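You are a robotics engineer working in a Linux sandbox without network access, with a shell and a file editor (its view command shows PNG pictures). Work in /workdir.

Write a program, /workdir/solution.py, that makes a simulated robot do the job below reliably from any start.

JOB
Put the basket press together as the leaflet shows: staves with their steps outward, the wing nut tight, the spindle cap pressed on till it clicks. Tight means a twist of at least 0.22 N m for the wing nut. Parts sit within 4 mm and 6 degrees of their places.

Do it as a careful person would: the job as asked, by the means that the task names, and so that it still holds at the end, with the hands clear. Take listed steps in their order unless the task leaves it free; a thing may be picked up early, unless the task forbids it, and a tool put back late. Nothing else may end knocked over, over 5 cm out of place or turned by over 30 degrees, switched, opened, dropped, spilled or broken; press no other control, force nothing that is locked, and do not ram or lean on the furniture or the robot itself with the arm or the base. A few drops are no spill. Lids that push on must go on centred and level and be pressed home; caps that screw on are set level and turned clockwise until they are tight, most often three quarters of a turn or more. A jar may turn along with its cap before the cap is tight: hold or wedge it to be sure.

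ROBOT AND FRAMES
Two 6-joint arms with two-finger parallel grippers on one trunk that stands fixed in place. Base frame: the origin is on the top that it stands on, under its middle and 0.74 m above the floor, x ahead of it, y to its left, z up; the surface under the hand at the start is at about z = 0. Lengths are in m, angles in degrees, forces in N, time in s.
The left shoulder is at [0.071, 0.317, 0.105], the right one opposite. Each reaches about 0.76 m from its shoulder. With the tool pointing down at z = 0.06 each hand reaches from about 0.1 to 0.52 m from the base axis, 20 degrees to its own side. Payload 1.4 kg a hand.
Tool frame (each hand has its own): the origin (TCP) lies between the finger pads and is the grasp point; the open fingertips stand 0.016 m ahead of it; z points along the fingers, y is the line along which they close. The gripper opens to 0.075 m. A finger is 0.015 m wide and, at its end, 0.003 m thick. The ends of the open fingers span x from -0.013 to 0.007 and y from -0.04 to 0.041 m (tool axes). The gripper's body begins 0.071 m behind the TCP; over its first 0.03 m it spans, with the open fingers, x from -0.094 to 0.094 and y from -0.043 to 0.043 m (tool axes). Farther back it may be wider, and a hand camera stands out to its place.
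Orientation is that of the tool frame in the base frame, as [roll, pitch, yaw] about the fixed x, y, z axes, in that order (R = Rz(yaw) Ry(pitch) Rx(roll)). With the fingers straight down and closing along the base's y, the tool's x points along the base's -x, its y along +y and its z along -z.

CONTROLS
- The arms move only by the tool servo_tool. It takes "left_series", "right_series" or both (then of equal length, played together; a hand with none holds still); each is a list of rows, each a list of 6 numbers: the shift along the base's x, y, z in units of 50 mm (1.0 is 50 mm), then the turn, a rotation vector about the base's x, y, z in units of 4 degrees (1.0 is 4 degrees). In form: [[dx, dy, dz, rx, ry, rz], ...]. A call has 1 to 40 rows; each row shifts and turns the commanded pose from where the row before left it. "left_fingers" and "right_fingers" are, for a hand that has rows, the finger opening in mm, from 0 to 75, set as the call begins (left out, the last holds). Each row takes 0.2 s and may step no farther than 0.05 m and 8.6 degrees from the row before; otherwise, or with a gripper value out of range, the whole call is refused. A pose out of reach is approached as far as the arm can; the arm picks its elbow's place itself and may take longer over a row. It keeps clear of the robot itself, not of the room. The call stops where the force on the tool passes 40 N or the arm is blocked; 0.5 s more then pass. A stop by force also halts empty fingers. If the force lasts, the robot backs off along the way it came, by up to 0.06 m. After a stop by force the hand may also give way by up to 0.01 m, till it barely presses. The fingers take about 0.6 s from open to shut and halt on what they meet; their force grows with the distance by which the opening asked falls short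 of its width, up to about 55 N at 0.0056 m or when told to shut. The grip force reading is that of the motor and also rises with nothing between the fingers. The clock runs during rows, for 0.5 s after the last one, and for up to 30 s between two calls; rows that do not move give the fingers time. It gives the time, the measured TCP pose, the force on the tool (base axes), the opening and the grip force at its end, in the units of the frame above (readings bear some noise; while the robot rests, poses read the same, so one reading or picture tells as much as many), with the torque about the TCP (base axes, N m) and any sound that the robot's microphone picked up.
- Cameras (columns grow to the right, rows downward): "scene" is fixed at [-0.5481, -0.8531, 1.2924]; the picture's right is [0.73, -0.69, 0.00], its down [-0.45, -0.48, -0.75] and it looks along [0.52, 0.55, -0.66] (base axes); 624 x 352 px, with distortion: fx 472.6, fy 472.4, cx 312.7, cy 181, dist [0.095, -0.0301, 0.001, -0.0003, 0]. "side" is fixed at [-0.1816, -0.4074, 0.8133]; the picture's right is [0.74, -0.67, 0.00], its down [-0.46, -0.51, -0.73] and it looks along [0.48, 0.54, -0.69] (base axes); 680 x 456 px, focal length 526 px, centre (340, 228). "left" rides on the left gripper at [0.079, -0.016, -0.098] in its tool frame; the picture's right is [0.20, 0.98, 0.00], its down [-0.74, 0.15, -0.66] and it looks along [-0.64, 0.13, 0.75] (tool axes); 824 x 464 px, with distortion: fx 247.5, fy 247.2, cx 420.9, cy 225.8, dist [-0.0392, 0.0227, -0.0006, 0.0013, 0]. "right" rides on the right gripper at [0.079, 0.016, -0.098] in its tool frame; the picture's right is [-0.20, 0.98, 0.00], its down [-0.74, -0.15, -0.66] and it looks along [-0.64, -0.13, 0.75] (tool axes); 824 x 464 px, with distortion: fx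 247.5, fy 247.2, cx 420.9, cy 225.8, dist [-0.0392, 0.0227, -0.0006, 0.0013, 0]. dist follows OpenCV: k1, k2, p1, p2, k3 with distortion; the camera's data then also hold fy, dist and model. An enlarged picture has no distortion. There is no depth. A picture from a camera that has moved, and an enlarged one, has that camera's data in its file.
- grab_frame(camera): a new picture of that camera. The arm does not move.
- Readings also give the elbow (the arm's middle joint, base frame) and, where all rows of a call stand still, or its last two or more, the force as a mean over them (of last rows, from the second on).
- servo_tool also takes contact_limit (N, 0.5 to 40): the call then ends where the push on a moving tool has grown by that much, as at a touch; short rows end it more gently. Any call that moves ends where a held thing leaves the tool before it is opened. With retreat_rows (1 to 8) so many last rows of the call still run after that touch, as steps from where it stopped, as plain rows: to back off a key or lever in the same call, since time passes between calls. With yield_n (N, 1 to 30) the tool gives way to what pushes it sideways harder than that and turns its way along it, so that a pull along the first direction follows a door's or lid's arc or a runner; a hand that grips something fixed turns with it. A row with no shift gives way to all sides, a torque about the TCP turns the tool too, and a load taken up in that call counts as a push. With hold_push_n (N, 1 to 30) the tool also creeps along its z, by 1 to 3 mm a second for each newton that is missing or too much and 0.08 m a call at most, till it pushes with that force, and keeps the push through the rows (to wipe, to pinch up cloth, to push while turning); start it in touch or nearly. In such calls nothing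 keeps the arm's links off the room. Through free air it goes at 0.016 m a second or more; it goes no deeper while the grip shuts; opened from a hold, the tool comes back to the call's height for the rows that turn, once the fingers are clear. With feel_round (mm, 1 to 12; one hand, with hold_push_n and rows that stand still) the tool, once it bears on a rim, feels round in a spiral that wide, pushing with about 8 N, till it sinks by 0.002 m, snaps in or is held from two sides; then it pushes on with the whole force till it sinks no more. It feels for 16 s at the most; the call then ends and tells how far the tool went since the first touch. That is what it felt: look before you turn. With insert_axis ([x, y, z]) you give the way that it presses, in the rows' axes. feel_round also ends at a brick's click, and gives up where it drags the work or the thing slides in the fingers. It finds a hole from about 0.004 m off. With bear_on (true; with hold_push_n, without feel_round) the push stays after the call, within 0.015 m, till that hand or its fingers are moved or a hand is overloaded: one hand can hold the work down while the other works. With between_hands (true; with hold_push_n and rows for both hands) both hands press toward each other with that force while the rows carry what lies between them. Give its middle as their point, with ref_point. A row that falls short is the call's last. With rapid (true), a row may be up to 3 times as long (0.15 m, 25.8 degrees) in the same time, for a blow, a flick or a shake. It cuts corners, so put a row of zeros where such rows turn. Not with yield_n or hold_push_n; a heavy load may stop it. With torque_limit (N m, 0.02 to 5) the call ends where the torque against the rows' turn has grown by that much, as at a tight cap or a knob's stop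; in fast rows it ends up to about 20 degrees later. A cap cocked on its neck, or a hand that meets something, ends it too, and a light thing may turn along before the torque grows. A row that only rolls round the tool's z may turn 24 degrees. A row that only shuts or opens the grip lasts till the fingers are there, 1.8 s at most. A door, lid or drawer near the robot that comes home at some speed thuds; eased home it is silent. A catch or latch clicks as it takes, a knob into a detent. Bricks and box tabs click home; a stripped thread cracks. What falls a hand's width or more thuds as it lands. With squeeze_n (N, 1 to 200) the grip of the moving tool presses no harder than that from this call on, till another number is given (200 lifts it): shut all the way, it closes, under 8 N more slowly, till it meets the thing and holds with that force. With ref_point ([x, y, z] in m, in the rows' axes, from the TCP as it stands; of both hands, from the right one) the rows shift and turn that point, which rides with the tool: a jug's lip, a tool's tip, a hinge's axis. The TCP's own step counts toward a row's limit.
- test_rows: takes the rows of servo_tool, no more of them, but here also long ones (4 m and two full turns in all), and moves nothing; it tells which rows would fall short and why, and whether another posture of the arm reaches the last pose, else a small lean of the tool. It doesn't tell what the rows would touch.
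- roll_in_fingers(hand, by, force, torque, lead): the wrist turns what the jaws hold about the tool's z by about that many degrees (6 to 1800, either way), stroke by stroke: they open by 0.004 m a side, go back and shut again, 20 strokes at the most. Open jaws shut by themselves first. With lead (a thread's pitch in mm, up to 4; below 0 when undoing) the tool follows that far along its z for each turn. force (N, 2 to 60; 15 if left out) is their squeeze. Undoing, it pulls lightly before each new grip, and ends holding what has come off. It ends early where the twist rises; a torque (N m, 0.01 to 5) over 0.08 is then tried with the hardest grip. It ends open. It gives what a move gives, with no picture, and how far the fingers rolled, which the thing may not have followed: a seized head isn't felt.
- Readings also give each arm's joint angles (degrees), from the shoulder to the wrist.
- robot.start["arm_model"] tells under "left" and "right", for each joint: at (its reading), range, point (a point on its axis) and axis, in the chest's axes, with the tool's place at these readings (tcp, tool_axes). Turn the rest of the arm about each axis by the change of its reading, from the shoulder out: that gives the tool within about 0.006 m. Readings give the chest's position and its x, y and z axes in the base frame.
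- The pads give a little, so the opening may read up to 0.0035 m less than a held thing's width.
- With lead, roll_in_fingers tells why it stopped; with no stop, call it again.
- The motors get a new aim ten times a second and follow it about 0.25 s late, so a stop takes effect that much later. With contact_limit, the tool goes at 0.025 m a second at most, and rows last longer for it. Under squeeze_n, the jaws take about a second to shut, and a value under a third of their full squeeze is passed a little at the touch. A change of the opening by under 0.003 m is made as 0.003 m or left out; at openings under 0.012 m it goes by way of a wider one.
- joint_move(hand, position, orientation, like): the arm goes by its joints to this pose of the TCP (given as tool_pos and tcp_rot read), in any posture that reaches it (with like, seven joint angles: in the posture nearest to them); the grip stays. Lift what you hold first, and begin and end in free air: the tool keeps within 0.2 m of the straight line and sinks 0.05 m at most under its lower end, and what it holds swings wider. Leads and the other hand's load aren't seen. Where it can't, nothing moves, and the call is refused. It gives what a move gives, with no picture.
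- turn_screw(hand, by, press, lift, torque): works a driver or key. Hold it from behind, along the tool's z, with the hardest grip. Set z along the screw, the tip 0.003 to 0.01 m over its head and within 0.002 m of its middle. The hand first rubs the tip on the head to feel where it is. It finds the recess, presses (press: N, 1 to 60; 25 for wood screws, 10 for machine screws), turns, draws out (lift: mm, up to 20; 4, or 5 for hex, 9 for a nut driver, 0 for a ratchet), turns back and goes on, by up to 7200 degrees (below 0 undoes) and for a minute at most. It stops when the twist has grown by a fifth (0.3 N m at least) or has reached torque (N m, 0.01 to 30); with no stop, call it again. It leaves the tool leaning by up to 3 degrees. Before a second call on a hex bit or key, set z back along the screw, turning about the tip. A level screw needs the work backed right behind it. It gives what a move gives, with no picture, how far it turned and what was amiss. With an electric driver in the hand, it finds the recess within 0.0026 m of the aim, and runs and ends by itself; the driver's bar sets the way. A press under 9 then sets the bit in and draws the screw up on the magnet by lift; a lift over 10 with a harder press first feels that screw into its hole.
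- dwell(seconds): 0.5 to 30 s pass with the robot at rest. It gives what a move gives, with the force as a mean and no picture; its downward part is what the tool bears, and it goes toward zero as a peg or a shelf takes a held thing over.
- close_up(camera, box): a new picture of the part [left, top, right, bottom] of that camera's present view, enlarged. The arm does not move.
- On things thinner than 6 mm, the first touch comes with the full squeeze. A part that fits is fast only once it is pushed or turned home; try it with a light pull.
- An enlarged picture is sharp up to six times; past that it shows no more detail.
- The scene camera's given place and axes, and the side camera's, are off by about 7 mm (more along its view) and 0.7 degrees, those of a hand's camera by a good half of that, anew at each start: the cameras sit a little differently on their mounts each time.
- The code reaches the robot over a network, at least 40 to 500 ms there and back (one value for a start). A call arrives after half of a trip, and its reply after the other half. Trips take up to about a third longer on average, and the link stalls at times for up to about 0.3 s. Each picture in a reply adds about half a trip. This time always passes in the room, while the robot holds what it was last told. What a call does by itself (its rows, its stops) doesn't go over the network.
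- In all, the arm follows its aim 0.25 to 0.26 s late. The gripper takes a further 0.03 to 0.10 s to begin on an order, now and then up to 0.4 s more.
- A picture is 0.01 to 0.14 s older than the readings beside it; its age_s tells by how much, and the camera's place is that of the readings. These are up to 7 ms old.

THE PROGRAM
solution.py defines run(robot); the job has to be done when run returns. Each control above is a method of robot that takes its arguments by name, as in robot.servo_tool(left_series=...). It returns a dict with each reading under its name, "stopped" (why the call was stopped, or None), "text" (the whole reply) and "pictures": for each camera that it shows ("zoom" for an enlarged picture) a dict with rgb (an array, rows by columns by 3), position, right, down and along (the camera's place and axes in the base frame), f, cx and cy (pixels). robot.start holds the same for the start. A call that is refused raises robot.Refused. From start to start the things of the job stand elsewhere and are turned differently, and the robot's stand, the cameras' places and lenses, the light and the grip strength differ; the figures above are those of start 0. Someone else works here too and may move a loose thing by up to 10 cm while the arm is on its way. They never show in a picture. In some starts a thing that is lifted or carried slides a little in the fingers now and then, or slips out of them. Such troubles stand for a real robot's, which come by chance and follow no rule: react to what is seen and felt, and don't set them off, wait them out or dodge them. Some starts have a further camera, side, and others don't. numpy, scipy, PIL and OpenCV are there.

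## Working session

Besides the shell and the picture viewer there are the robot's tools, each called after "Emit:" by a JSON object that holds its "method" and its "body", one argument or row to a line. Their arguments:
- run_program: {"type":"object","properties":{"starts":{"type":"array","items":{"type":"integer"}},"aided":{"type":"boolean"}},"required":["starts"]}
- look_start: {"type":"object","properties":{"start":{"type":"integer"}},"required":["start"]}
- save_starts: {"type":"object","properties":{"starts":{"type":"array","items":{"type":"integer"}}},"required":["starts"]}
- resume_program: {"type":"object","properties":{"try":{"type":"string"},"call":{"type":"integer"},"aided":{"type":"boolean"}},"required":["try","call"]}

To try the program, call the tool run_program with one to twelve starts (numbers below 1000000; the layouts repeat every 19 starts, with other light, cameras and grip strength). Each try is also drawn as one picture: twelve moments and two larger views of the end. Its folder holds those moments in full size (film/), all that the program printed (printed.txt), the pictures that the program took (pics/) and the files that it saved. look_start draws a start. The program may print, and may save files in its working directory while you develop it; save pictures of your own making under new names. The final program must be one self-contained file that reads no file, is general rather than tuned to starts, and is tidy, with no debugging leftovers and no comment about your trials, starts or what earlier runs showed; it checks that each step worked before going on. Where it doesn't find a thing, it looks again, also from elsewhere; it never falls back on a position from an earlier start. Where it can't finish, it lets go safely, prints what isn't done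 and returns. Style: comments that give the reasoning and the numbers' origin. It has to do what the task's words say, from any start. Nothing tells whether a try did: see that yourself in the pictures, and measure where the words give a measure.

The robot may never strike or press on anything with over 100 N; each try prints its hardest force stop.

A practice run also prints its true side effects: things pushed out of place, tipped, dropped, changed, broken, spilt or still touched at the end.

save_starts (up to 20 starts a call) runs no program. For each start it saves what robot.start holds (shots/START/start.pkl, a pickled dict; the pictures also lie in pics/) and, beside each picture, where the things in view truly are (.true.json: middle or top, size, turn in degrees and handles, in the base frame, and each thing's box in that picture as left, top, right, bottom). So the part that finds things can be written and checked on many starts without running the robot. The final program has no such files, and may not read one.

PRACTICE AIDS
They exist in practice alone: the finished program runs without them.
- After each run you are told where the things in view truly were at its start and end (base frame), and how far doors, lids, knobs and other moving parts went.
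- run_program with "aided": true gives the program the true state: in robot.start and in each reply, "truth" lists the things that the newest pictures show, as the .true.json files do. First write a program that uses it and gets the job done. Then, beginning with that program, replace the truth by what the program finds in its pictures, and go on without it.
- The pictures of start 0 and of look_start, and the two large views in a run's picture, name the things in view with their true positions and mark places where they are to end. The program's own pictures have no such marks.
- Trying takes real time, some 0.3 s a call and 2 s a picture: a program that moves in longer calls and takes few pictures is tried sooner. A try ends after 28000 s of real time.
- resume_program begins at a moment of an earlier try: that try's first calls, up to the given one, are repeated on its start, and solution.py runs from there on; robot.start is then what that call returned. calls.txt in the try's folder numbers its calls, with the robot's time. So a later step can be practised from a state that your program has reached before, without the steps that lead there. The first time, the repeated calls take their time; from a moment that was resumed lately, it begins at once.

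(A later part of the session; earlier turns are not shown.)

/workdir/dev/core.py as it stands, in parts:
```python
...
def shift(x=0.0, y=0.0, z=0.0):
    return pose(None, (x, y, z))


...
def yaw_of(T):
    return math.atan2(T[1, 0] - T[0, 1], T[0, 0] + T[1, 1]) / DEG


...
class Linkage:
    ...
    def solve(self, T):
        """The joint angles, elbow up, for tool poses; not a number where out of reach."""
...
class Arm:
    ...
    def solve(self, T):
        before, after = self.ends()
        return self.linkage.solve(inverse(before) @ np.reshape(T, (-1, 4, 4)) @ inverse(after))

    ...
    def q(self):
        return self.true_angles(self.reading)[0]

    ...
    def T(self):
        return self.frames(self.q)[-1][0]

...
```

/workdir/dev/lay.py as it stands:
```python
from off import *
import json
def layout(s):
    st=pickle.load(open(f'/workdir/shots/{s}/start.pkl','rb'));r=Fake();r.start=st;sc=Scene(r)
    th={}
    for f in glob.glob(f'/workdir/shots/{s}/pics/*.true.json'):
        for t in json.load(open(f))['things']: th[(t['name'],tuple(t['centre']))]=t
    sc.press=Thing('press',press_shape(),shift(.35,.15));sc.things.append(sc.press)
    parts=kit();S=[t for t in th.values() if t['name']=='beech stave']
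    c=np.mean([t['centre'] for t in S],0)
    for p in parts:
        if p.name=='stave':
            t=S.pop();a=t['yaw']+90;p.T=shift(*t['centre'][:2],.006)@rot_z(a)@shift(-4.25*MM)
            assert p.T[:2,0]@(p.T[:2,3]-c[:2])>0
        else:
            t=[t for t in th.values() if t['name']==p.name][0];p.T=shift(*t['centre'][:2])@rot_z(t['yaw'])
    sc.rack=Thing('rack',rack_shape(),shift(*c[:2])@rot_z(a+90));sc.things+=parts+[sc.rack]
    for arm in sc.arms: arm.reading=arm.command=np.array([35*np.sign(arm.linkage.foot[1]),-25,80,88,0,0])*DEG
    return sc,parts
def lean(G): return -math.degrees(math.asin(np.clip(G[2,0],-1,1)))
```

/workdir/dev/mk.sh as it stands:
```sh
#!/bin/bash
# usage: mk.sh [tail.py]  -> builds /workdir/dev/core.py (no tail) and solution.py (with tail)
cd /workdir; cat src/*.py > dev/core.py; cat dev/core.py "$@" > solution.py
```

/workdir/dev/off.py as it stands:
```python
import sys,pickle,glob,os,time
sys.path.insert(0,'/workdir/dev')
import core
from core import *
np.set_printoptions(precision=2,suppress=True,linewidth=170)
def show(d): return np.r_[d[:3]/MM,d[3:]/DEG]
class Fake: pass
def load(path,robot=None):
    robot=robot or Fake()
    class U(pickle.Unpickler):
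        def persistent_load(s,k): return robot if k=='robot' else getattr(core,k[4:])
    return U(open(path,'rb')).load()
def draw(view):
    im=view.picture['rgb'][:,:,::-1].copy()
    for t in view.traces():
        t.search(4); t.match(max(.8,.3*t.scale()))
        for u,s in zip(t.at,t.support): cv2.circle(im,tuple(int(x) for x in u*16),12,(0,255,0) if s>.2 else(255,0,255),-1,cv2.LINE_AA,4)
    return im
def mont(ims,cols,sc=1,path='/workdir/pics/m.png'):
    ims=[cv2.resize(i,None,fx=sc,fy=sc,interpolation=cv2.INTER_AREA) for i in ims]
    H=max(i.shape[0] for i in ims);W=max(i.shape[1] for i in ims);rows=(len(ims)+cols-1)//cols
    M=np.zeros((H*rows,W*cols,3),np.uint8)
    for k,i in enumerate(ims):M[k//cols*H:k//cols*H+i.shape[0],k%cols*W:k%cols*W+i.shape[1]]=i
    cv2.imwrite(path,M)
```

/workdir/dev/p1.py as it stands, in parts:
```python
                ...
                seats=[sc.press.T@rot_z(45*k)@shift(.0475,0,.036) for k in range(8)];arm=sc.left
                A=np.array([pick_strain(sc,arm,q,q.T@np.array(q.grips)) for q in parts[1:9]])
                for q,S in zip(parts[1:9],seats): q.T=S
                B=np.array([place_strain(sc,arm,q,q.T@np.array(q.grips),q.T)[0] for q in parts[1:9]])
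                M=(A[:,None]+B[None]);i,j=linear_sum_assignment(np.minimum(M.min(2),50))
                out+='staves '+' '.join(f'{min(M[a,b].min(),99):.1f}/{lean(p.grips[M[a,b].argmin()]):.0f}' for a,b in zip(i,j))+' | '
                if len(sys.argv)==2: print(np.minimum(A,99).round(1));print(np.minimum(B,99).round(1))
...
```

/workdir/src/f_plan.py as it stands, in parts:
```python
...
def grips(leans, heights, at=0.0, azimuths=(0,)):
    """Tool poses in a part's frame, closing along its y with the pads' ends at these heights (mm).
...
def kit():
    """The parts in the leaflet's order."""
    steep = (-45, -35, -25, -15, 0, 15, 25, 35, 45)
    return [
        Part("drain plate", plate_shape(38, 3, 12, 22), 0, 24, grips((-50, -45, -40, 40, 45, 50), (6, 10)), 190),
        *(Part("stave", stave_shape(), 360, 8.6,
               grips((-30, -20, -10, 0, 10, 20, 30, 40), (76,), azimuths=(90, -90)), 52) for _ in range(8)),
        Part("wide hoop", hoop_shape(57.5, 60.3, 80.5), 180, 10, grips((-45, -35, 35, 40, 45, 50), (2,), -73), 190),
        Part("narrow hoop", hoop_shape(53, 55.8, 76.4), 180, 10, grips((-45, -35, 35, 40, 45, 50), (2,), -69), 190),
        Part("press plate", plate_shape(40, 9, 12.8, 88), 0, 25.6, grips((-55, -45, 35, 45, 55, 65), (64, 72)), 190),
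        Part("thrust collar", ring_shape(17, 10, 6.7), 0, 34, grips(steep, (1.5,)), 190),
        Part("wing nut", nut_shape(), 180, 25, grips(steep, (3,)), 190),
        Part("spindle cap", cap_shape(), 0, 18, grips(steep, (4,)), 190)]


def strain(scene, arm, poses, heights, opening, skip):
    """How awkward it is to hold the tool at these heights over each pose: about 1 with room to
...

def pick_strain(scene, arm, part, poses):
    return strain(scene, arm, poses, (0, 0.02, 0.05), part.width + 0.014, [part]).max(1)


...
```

```bash
cd /workdir; python - <<'EOF'
p='src/f_plan.py';s=open(p).read()
s=s.replace("grips((-30, -20, -10, 0, 10, 20, 30, 40), (76,), azimuths=(90, -90))","grips((10, 15, 20, 25, 30, 35, 40, 45), (76,), azimuths=(90, -90))")
s=s.replace('''def pick_strain(scene, arm, part, poses):
    return strain(scene, arm, poses, (0, 0.02, 0.05), part.width + 0.014, [part]).max(1)''','''def pick_strain(scene, arm, part, poses, gone=()):
    return strain(scene, arm, poses, (0, 0.014, 0.028), part.width + 0.014, [part, *gone]).max(1)''')
s=s.replace("grips((-50, -45, -40, 40, 45, 50), (6, 10))","grips((-50, -46, -42, -38, -34, 45, 50, 54), (6, 10))")
open(p,'w').write(s)
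p='dev/p1.py';s=open(p).read()
s=s.replace("q.T@np.array(q.grips)) for q in parts[1:9]])\n                for","q.T@np.array(q.grips),parts[1:9]) for q in parts[1:9]])\n                for")
s=s.replace("' '.join(f'{min(M[a,b].min(),99):.1f}/{lean(p.grips[M[a,b].argmin()]):.0f}' for a,b in zip(i,j))","f'{min(99,max(M[a,b].min() for a,b in zip(i,j))):.1f}'")
open(p,'w').write(s)
EOF
dev/mk.sh; cd dev; (python p1.py 0 1 2 3 4 5 6 7 8 > /tmp/a.txt &  python p1.py 9 10 11 12 14 15 16 17 18 > /tmp/b.txt; wait); cat /tmp/a.txt /tmp/b.txt
```

```text
 0 drain 3.8(0.5) l-38 d12 | staves 2.0 | wide  1.0(0.4) r45 d0 | narro 0.9(0.4) r45 d0 | press 0.6(0.2) r55 d0 | thrus 1.0(0.4) l35 d0 | wing  0.9(0.5) l45 d0 | spind 1.0(0.4) l45 d0 |  7s
 1 drain 3.8(0.5) l-38 d12 | staves 1.2 | wide  1.0(0.5) r40 d0 | narro 0.9(0.4) r45 d0 | press 0.6(0.2) r55 d0 | thrus 0.9(0.4) r45 d0 | wing  1.0(0.5) l25 d0 | spind 1.1(0.4) l45 d0 |  7s
 2 drain 5.1(0.3) l50 d36 | staves 2.7 | wide  1.0(0.4) r40 d0 | narro 1.9(1.4) r45 d0 | press 0.6(0.2) r55 d0 | thrus 0.9(0.4) r45 d0 | wing  1.0(0.5) l25 d0 | spind 1.0(0.4) l45 d0 |  9s
 3 drain 3.7(0.5) l-38 d12 | staves 99.0 | wide  1.0(0.4) r45 d0 | narro 7000.5(0.5) l45 d0 | press 0.6(0.2) r55 d0 | thrus 1.0(0.4) r45 d0 | wing  10.8(9.7) l-25 d0 | spind 1.2(0.4) l35 d0 |  6s
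 4 drain 5.1(0.3) l50 d36 | staves 5.2 | wide  1.0(0.4) r45 d0 | narro 1.7(1.0) r35 d0 | press 0.6(0.2) r55 d0 | thrus 1.0(0.5) l45 d0 | wing  1.2(0.6) l-35 d0 | spind 1.0(0.4) l45 d0 |  7s
 5 drain 3.8(0.6) l-38 d12 | staves 1.6 | wide  1.1(0.5) r40 d0 | narro 1.0(0.4) r45 d0 | press 0.6(0.2) r55 d0 | thrus 1.0(0.5) l45 d0 | wing  0.9(0.4) l35 d0 | spind 1.0(0.3) l45 d0 |  7s
 6 drain 3.9(0.7) l-38 d12 | staves 2.4 | wide  1.1(0.5) r40 d0 | narro 1.3(0.8) r45 d0 | press 0.6(0.2) r55 d0 | thrus 1.0(0.4) l45 d0 | wing  1.0(0.5) l25 d0 | spind 1.1(0.4) l45 d0 |  6s
 7 drain 4.1(0.9) l-38 d12 | staves 1.3 | wide  1.0(0.5) r40 d0 | narro 1.7(0.9) r35 d0 | press 0.6(0.2) l55 d0 | thrus 2.3(1.0) l-25 d0 | wing  1.8(1.1) l-35 d0 | spind 1.0(0.3) l45 d0 |  8s
 8 drain 4.1(0.8) l-38 d12 | staves 1.2 | wide  1.0(0.5) r40 d0 | narro 0.9(0.4) r45 d0 | press 0.6(0.2) r55 d0 | thrus 1.0(0.5) r45 d0 | wing  1.9(1.2) l-35 d0 | spind 1.0(0.4) l45 d0 |  7s
 9 drain 5.1(0.3) l50 d36 | staves 1.2 | wide  1.0(0.4) r45 d0 | narro 99.0(99.0) -0 d0 | press 0.6(0.2) r55 d0 | thrus 0.9(0.4) r45 d0 | wing  1.2(0.5) l-35 d0 | spind 1.0(0.4) l45 d0 |  7s
10 drain 4.0(0.6) l-34 d12 | staves 1.4 | wide  1.1(0.5) r40 d0 | narro 1.1(0.5) r40 d0 | press 0.6(0.2) l55 d0 | thrus 1.3(0.7) l-35 d0 | wing  1.0(0.5) l25 d0 | spind 1.1(0.4) l45 d0 |  6s
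11 drain 4.0(0.8) l-38 d12 | staves 29.5 | wide  1.1(0.5) r40 d0 | narro 1.5(0.7) r35 d0 | press 0.6(0.2) r55 d0 | thrus 1.3(0.6) l-35 d0 | wing  1.0(0.5) l25 d0 | spind 1.0(0.4) l45 d0 |  8s
12 drain 5.1(0.3) l50 d36 | staves 1.3 | wide  1.0(0.5) r40 d0 | narro 0.9(0.4) r45 d0 | press 0.6(0.2) r55 d0 | thrus 0.9(0.4) r45 d0 | wing  0.9(0.5) l35 d0 | spind 1.0(0.4) l45 d0 |  6s
14 drain 3.7(0.5) l-38 d12 | staves 1.2 | wide  1.0(0.5) r40 d0 | narro 1.1(0.5) r45 d0 | press 0.6(0.2) l55 d0 | thrus 1.0(0.5) l45 d0 | wing  1.3(0.6) l-35 d0 | spind 1.0(0.4) l45 d0 |  9s
15 drain 3.7(0.5) l-38 d12 | staves 3.0 | wide  1.0(0.5) r40 d0 | narro 1.1(0.5) r45 d0 | press 0.6(0.2) r55 d0 | thrus 0.9(0.4) r45 d0 | wing  0.8(0.4) l45 d0 | spind 1.1(0.4) l45 d0 |  7s
16 drain 3.8(0.5) l-38 d12 | staves 1.2 | wide  1.1(0.5) r40 d0 | narro 0.9(0.4) r45 d0 | press 0.6(0.2) r55 d0 | thrus 1.0(0.5) l35 d0 | wing  1.8(0.7) l-25 d0 | spind 1.0(0.4) l45 d0 |  6s
17 drain 5.1(0.3) l50 d36 | staves 1.7 | wide  1.1(0.6) r40 d0 | narro 1.0(0.5) r45 d0 | press 0.6(0.2) r55 d0 | thrus 0.9(0.4) r45 d0 | wing  0.9(0.4) l35 d0 | spind 1.0(0.4) l45 d0 |  7s
18 drain 4.7(1.5) l-38 d12 | staves 3.4 | wide  1.0(0.4) r40 d0 | narro 0.9(0.4) r45 d0 | press 0.6(0.2) r55 d0 | thrus 1.0(0.4) l45 d0 | wing  0.8(0.4) l35 d0 | spind 1.2(0.4) l35 d0 |  7s
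```

```bash
cd /workdir/dev; cat > p2.py <<'EOF'
from lay import *
for s in map(int,sys.argv[1:]):
    sc,parts=layout(s);arm=sc.left
    print(s,'rack',sc.rack.T[:2,3],yaw_of(sc.rack.T))
    for q in parts[1:9]:
        G=np.array(q.grips);a=pick_strain(sc,arm,q,q.T@G,parts[1:9])
        room=arm.room(arm.solve(shift(z=.028)@q.T@G))
        print(q.T[:2,3],round(yaw_of(q.T)),'az+',np.minimum(a[::2],99).round(1),room[::2].round(),'az-',np.minimum(a[1::2],99).round(1),room[1::2].round())
    p=parts[10];print('narrow',p.T[:2,3],yaw_of(p.T))
EOF
python p2.py 3 11 4 9 | sed 's/  */ /g'
```

```text
3 rack [0.45 0.36] -76.00000000000001
[0.5 0.28] 14 az+ [99. 99. 99. 99. 99. 99. 99. 99.] [ -8. -13. -18. -90. -90. -90. -90. -90.] az- [99. 99. 2. 1. 0.7 0.6 0.5 0.5] [-2. 1. 3. 5. 7. 9. 10. 12.]
[0.49 0.34] 14 az+ [99. 99. 99. 99. 99. 99. 99. 99.] [ -3. -5. -8. -11. -15. -19. -24. -32.] az- [99. 26. 4.7 3.1 2.6 2.7 3.4 9.8] [0. 1. 2. 2. 3. 3. 2. 1.]
[0.47 0.4 ] 14 az+ [99. 99. 99. 99. 99. 99. 99. 99.] [ -1. -1. -2. -4. -5. -7. -10. -13.] az- [99. 99. 99. 99. 99. 99. 99. 99.] [ -0. -1. -2. -3. -4. -6. -8. -10.]
[0.46 0.46] 14 az+ [99. 99. 19.3 9.2 9.6 35.5 99. 99. ] [ 0. 1. 1. 1. 1. 1. 0. -1.] az- [99. 99. 99. 99. 99. 99. 99. 99.] [ -3. -5. -7. -10. -13. -17. -21. -27.]
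[0.44 0.26] -166 az+ [0.6 0.5 0.4 0.4 0.4 0.3 0.3 0.3] [10. 12. 14. 15. 17. 18. 19. 20.] az- [ 2.1 99. 99. 99. 99. 99. 99. 99. ] [ 3. -0. -4. -8. -12. -16. -21. -27.]
[0.42 0.32] -166 az+ [0.6 0.5 0.5 0.5 0.5 0.5 0.5 0.6] [10. 11. 11. 11. 11. 11. 10. 9.] az- [ 0.9 1.4 4.7 99. 99. 99. 99. 99. ] [ 6. 4. 2. -1. -4. -7. -10. -14.]
[0.41 0.38] -166 az+ [ 0.6 0.7 0.7 0.9 1.2 2.1 99. 99. ] [ 9. 8. 7. 6. 5. 3. 1. -2.] az- [ 0.6 0.7 0.8 1.1 1.7 6.8 99. 99. ] [ 8. 8. 7. 5. 4. 2. -1. -4.]
[0.39 0.44] -166 az+ [ 0.8 1.2 2.4 99. 99. 99. 99. 99. ] [ 7. 5. 3. 0. -2. -5. -9. -13.] az- [0.6 0.5 0.5 0.5 0.5 0.6 0.6 0.7] [10. 10. 10. 10. 10. 10. 9. 7.]
narrow [ 0.48 -0.08] -103.0
11 rack [0.44 0.39] -87.0
[0.48 0.29] 3 az+ [99. 99. 99. 99. 99. 99. 99. 99.] [ -0. -2. -3. -5. -7. -10. -13. -17.] az- [27.3 44.4 99. 99. 99. 99. 99. 99. ] [ 1. 1. 1. 0. -0. -2. -3. -5.]
[0.48 0.36] 3 az+ [24.5 16.8 36.6 99. 99. 99. 99. 99. ] [ 1. 1. 1. 1. 0. -1. -2. -4.] az- [99. 99. 99. 99. 99. 99. 99. 99.] [ -0. -2. -4. -6. -8. -11. -14. -18.]
[0.47 0.42] 3 az+ [99. 3.6 1.7 1.2 1. 0.8 0.8 0.8] [1. 2. 4. 5. 6. 6. 7. 7.] az- [99. 99. 99. 99. 99. 99. 99. 99.] [ -4. -7. -11. -15. -20. -26. -90. -90.]
[0.47 0.48] 3 az+ [99. 99. 1.8 0.8 0.6 0.5 0.4 0.4] [-4. -0. 3. 6. 9. 12. 14. 16.] az- [99. 99. 99. 99. 99. 99. 99. 99.] [-11. -18. -90. -90. -90. -90. -90. -90.]
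[0.41 0.29] -177 az+ [0.6 0.6 0.6 0.6 0.7 0.9 1.2 2.8] [10. 9. 9. 8. 8. 6. 5. 2.] az- [ 0.7 0.8 1. 1.7 12.2 99. 99. 99. ] [ 8. 7. 5. 3. 1. -1. -4. -7.]
[0.41 0.35] -177 az+ [ 0.7 0.8 1.2 2.2 99. 99. 99. 99. ] [ 8. 6. 5. 3. 1. -2. -5. -8.] az- [0.6 0.6 0.6 0.6 0.7 0.8 1. 1.7] [10. 10. 9. 9. 8. 7. 5. 3.]
[0.41 0.41] -177 az+ [ 1.1 2.6 99. 99. 99. 99. 99. 99. ] [ 5. 3. -0. -3. -7. -11. -15. -19.] az- [0.5 0.5 0.4 0.4 0.4 0.4 0.4 0.4] [10. 12. 13. 14. 14. 15. 15. 15.]
[0.4 0.48] -177 az+ [ 8.6 99. 99. 99. 99. 99. 99. 99. ] [ 1. -2. -6. -11. -16. -21. -27. -34.] az- [0.6 0.5 0.4 0.4 0.3 0.3 0.3 0.3] [10. 12. 15. 17. 19. 21. 23. 25.]
narrow [0.41 0. ] -82.0
4 rack [0.43 0.42] -82.99999999999999
[0.47 0.33] 7 az+ [15. 99. 99. 99. 99. 99. 99. 99.] [ 1. 0. -1. -3. -5. -7. -10. -13.] az- [ 3.2 3.9 6.5 99. 99. 99. 99. 99. ] [ 2. 2. 2. 1. -0. -1. -3. -5.]
[0.46 0.39] 7 az+ [ 2.9 2.5 2.5 2.8 4. 15.8 99. 99. ] [ 2. 3. 3. 2. 2. 1. 0. -1.] az- [99. 99. 99. 99. 99. 99. 99. 99.] [ 0. -1. -3. -5. -8. -11. -14. -18.]
[0.46 0.45] 7 az+ [5.9 1.8 1.1 0.9 0.7 0.7 0.6 0.6] [2. 3. 5. 6. 7. 8. 9. 9.] az- [99. 99. 99. 99. 99. 99. 99. 99.] [ -3. -6. -10. -14. -19. -25. -90. -90.]
[0.45 0.51] 7 az+ [99. 5.2 1.1 0.7 0.5 0.4 0.4 0.3] [-2. 2. 5. 8. 11. 14. 16. 18.] az- [99. 99. 99. 99. 99. 99. 99. 99.] [-10. -16. -90. -90. -90. -90. -90. -90.]
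[0.41 0.32] -173 az+ [0.6 0.6 0.6 0.7 0.8 1. 1.5 7.7] [10. 10. 9. 8. 7. 6. 4. 2.] az- [ 0.6 0.7 0.9 1.2 2.6 99. 99. 99. ] [ 9. 8. 6. 5. 3. 0. -2. -6.]
[0.4 0.38] -173 az+ [ 0.7 0.8 1.2 2.5 99. 99. 99. 99. ] [ 8. 7. 5. 3. 0. -2. -5. -9.] az- [0.5 0.5 0.5 0.5 0.6 0.6 0.8 1.1] [10. 10. 10. 10. 9. 8. 7. 5.]
[0.39 0.44] -173 az+ [ 1. 2.5 99. 99. 99. 99. 99. 99. ] [ 5. 3. -0. -4. -7. -11. -15. -20.] az- [0.5 0.4 0.4 0.4 0.4 0.4 0.4 0.4] [11. 13. 14. 15. 16. 16. 16. 16.]
[0.38 0.51] -173 az+ [ 5.9 99. 99. 99. 99. 99. 99. 99. ] [ 2. -2. -6. -11. -16. -21. -27. -34.] az- [0.5 0.4 0.4 0.3 0.3 0.3 0.3 0.3] [10. 13. 16. 18. 20. 23. 25. 27.]
narrow [ 0.41 -0.02] -57.0
9 rack [0.35 0.46] -90.00000000000001
[0.38 0.37] 0 az+ [0.5 0.4 0.4 0.4 0.4 0.4 0.4 0.5] [12. 13. 14. 14. 14. 13. 13. 12.] az- [ 0.7 0.9 1.6 99. 99. 99. 99. 99. ] [ 8. 6. 4. 1. -2. -5. -9. -13.]
[0.38 0.43] 0 az+ [0.4 0.4 0.4 0.3 0.3 0.3 0.3 0.3] [13. 15. 17. 18. 20. 21. 22. 23.] az- [ 1.1 4.2 99. 99. 99. 99. 99. 99. ] [ 5. 2. -1. -5. -9. -14. -18. -23.]
[0.38 0.49] 0 az+ [0.5 0.4 0.3 0.3 0.3 0.3 0.2 0.2] [12. 15. 18. 21. 24. 27. 30. 33.] az- [99. 99. 99. 99. 99. 99. 99. 99.] [ -2. -4. -8. -13. -18. -24. -31. -38.]
[0.38 0.56] 0 az+ [0.7 0.4 0.3 0.3 0.3 0.2 0.2 0.2] [ 8. 13. 18. 22. 27. 32. 36. 41.] az- [99. 99. 99. 99. 99. 99. 99. 99.] [-10. -12. -18. -26. -90. -90. -90. -90.]
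[0.31 0.37] 180 az+ [ 0.6 0.8 1.3 5.4 99. 99. 99. 99. ] [ 9. 7. 4. 2. -1. -5. -9. -14.] az- [0.4 0.4 0.4 0.4 0.4 0.4 0.4 0.5] [14. 15. 15. 15. 15. 15. 13. 12.]
[0.31 0.43] 180 az+ [ 3. 99. 99. 99. 99. 99. 99. 99.] [ 2. -1. -4. -8. -12. -15. -19. -23.] az- [0.4 0.3 0.3 0.3 0.3 0.3 0.3 0.3] [16. 18. 20. 21. 23. 24. 25. 26.]
[0.31 0.49] 180 az+ [99. 99. 99. 99. 99. 99. 99. 99.] [ -8. -11. -14. -17. -20. -23. -27. -30.] az- [0.4 0.3 0.3 0.3 0.2 0.2 0.2 0.2] [17. 20. 23. 26. 29. 32. 35. 38.]
[0.31 0.56] 180 az+ [99. 99. 99. 99. 99. 99. 99. 99.] [-16. -19. -21. -24. -26. -29. -36. -45.] az- [0.4 0.3 0.3 0.2 0.2 0.2 0.2 0.2] [15. 20. 24. 29. 33. 38. 42. 47.]
narrow [ 0.42 -0.01] -55.0
```

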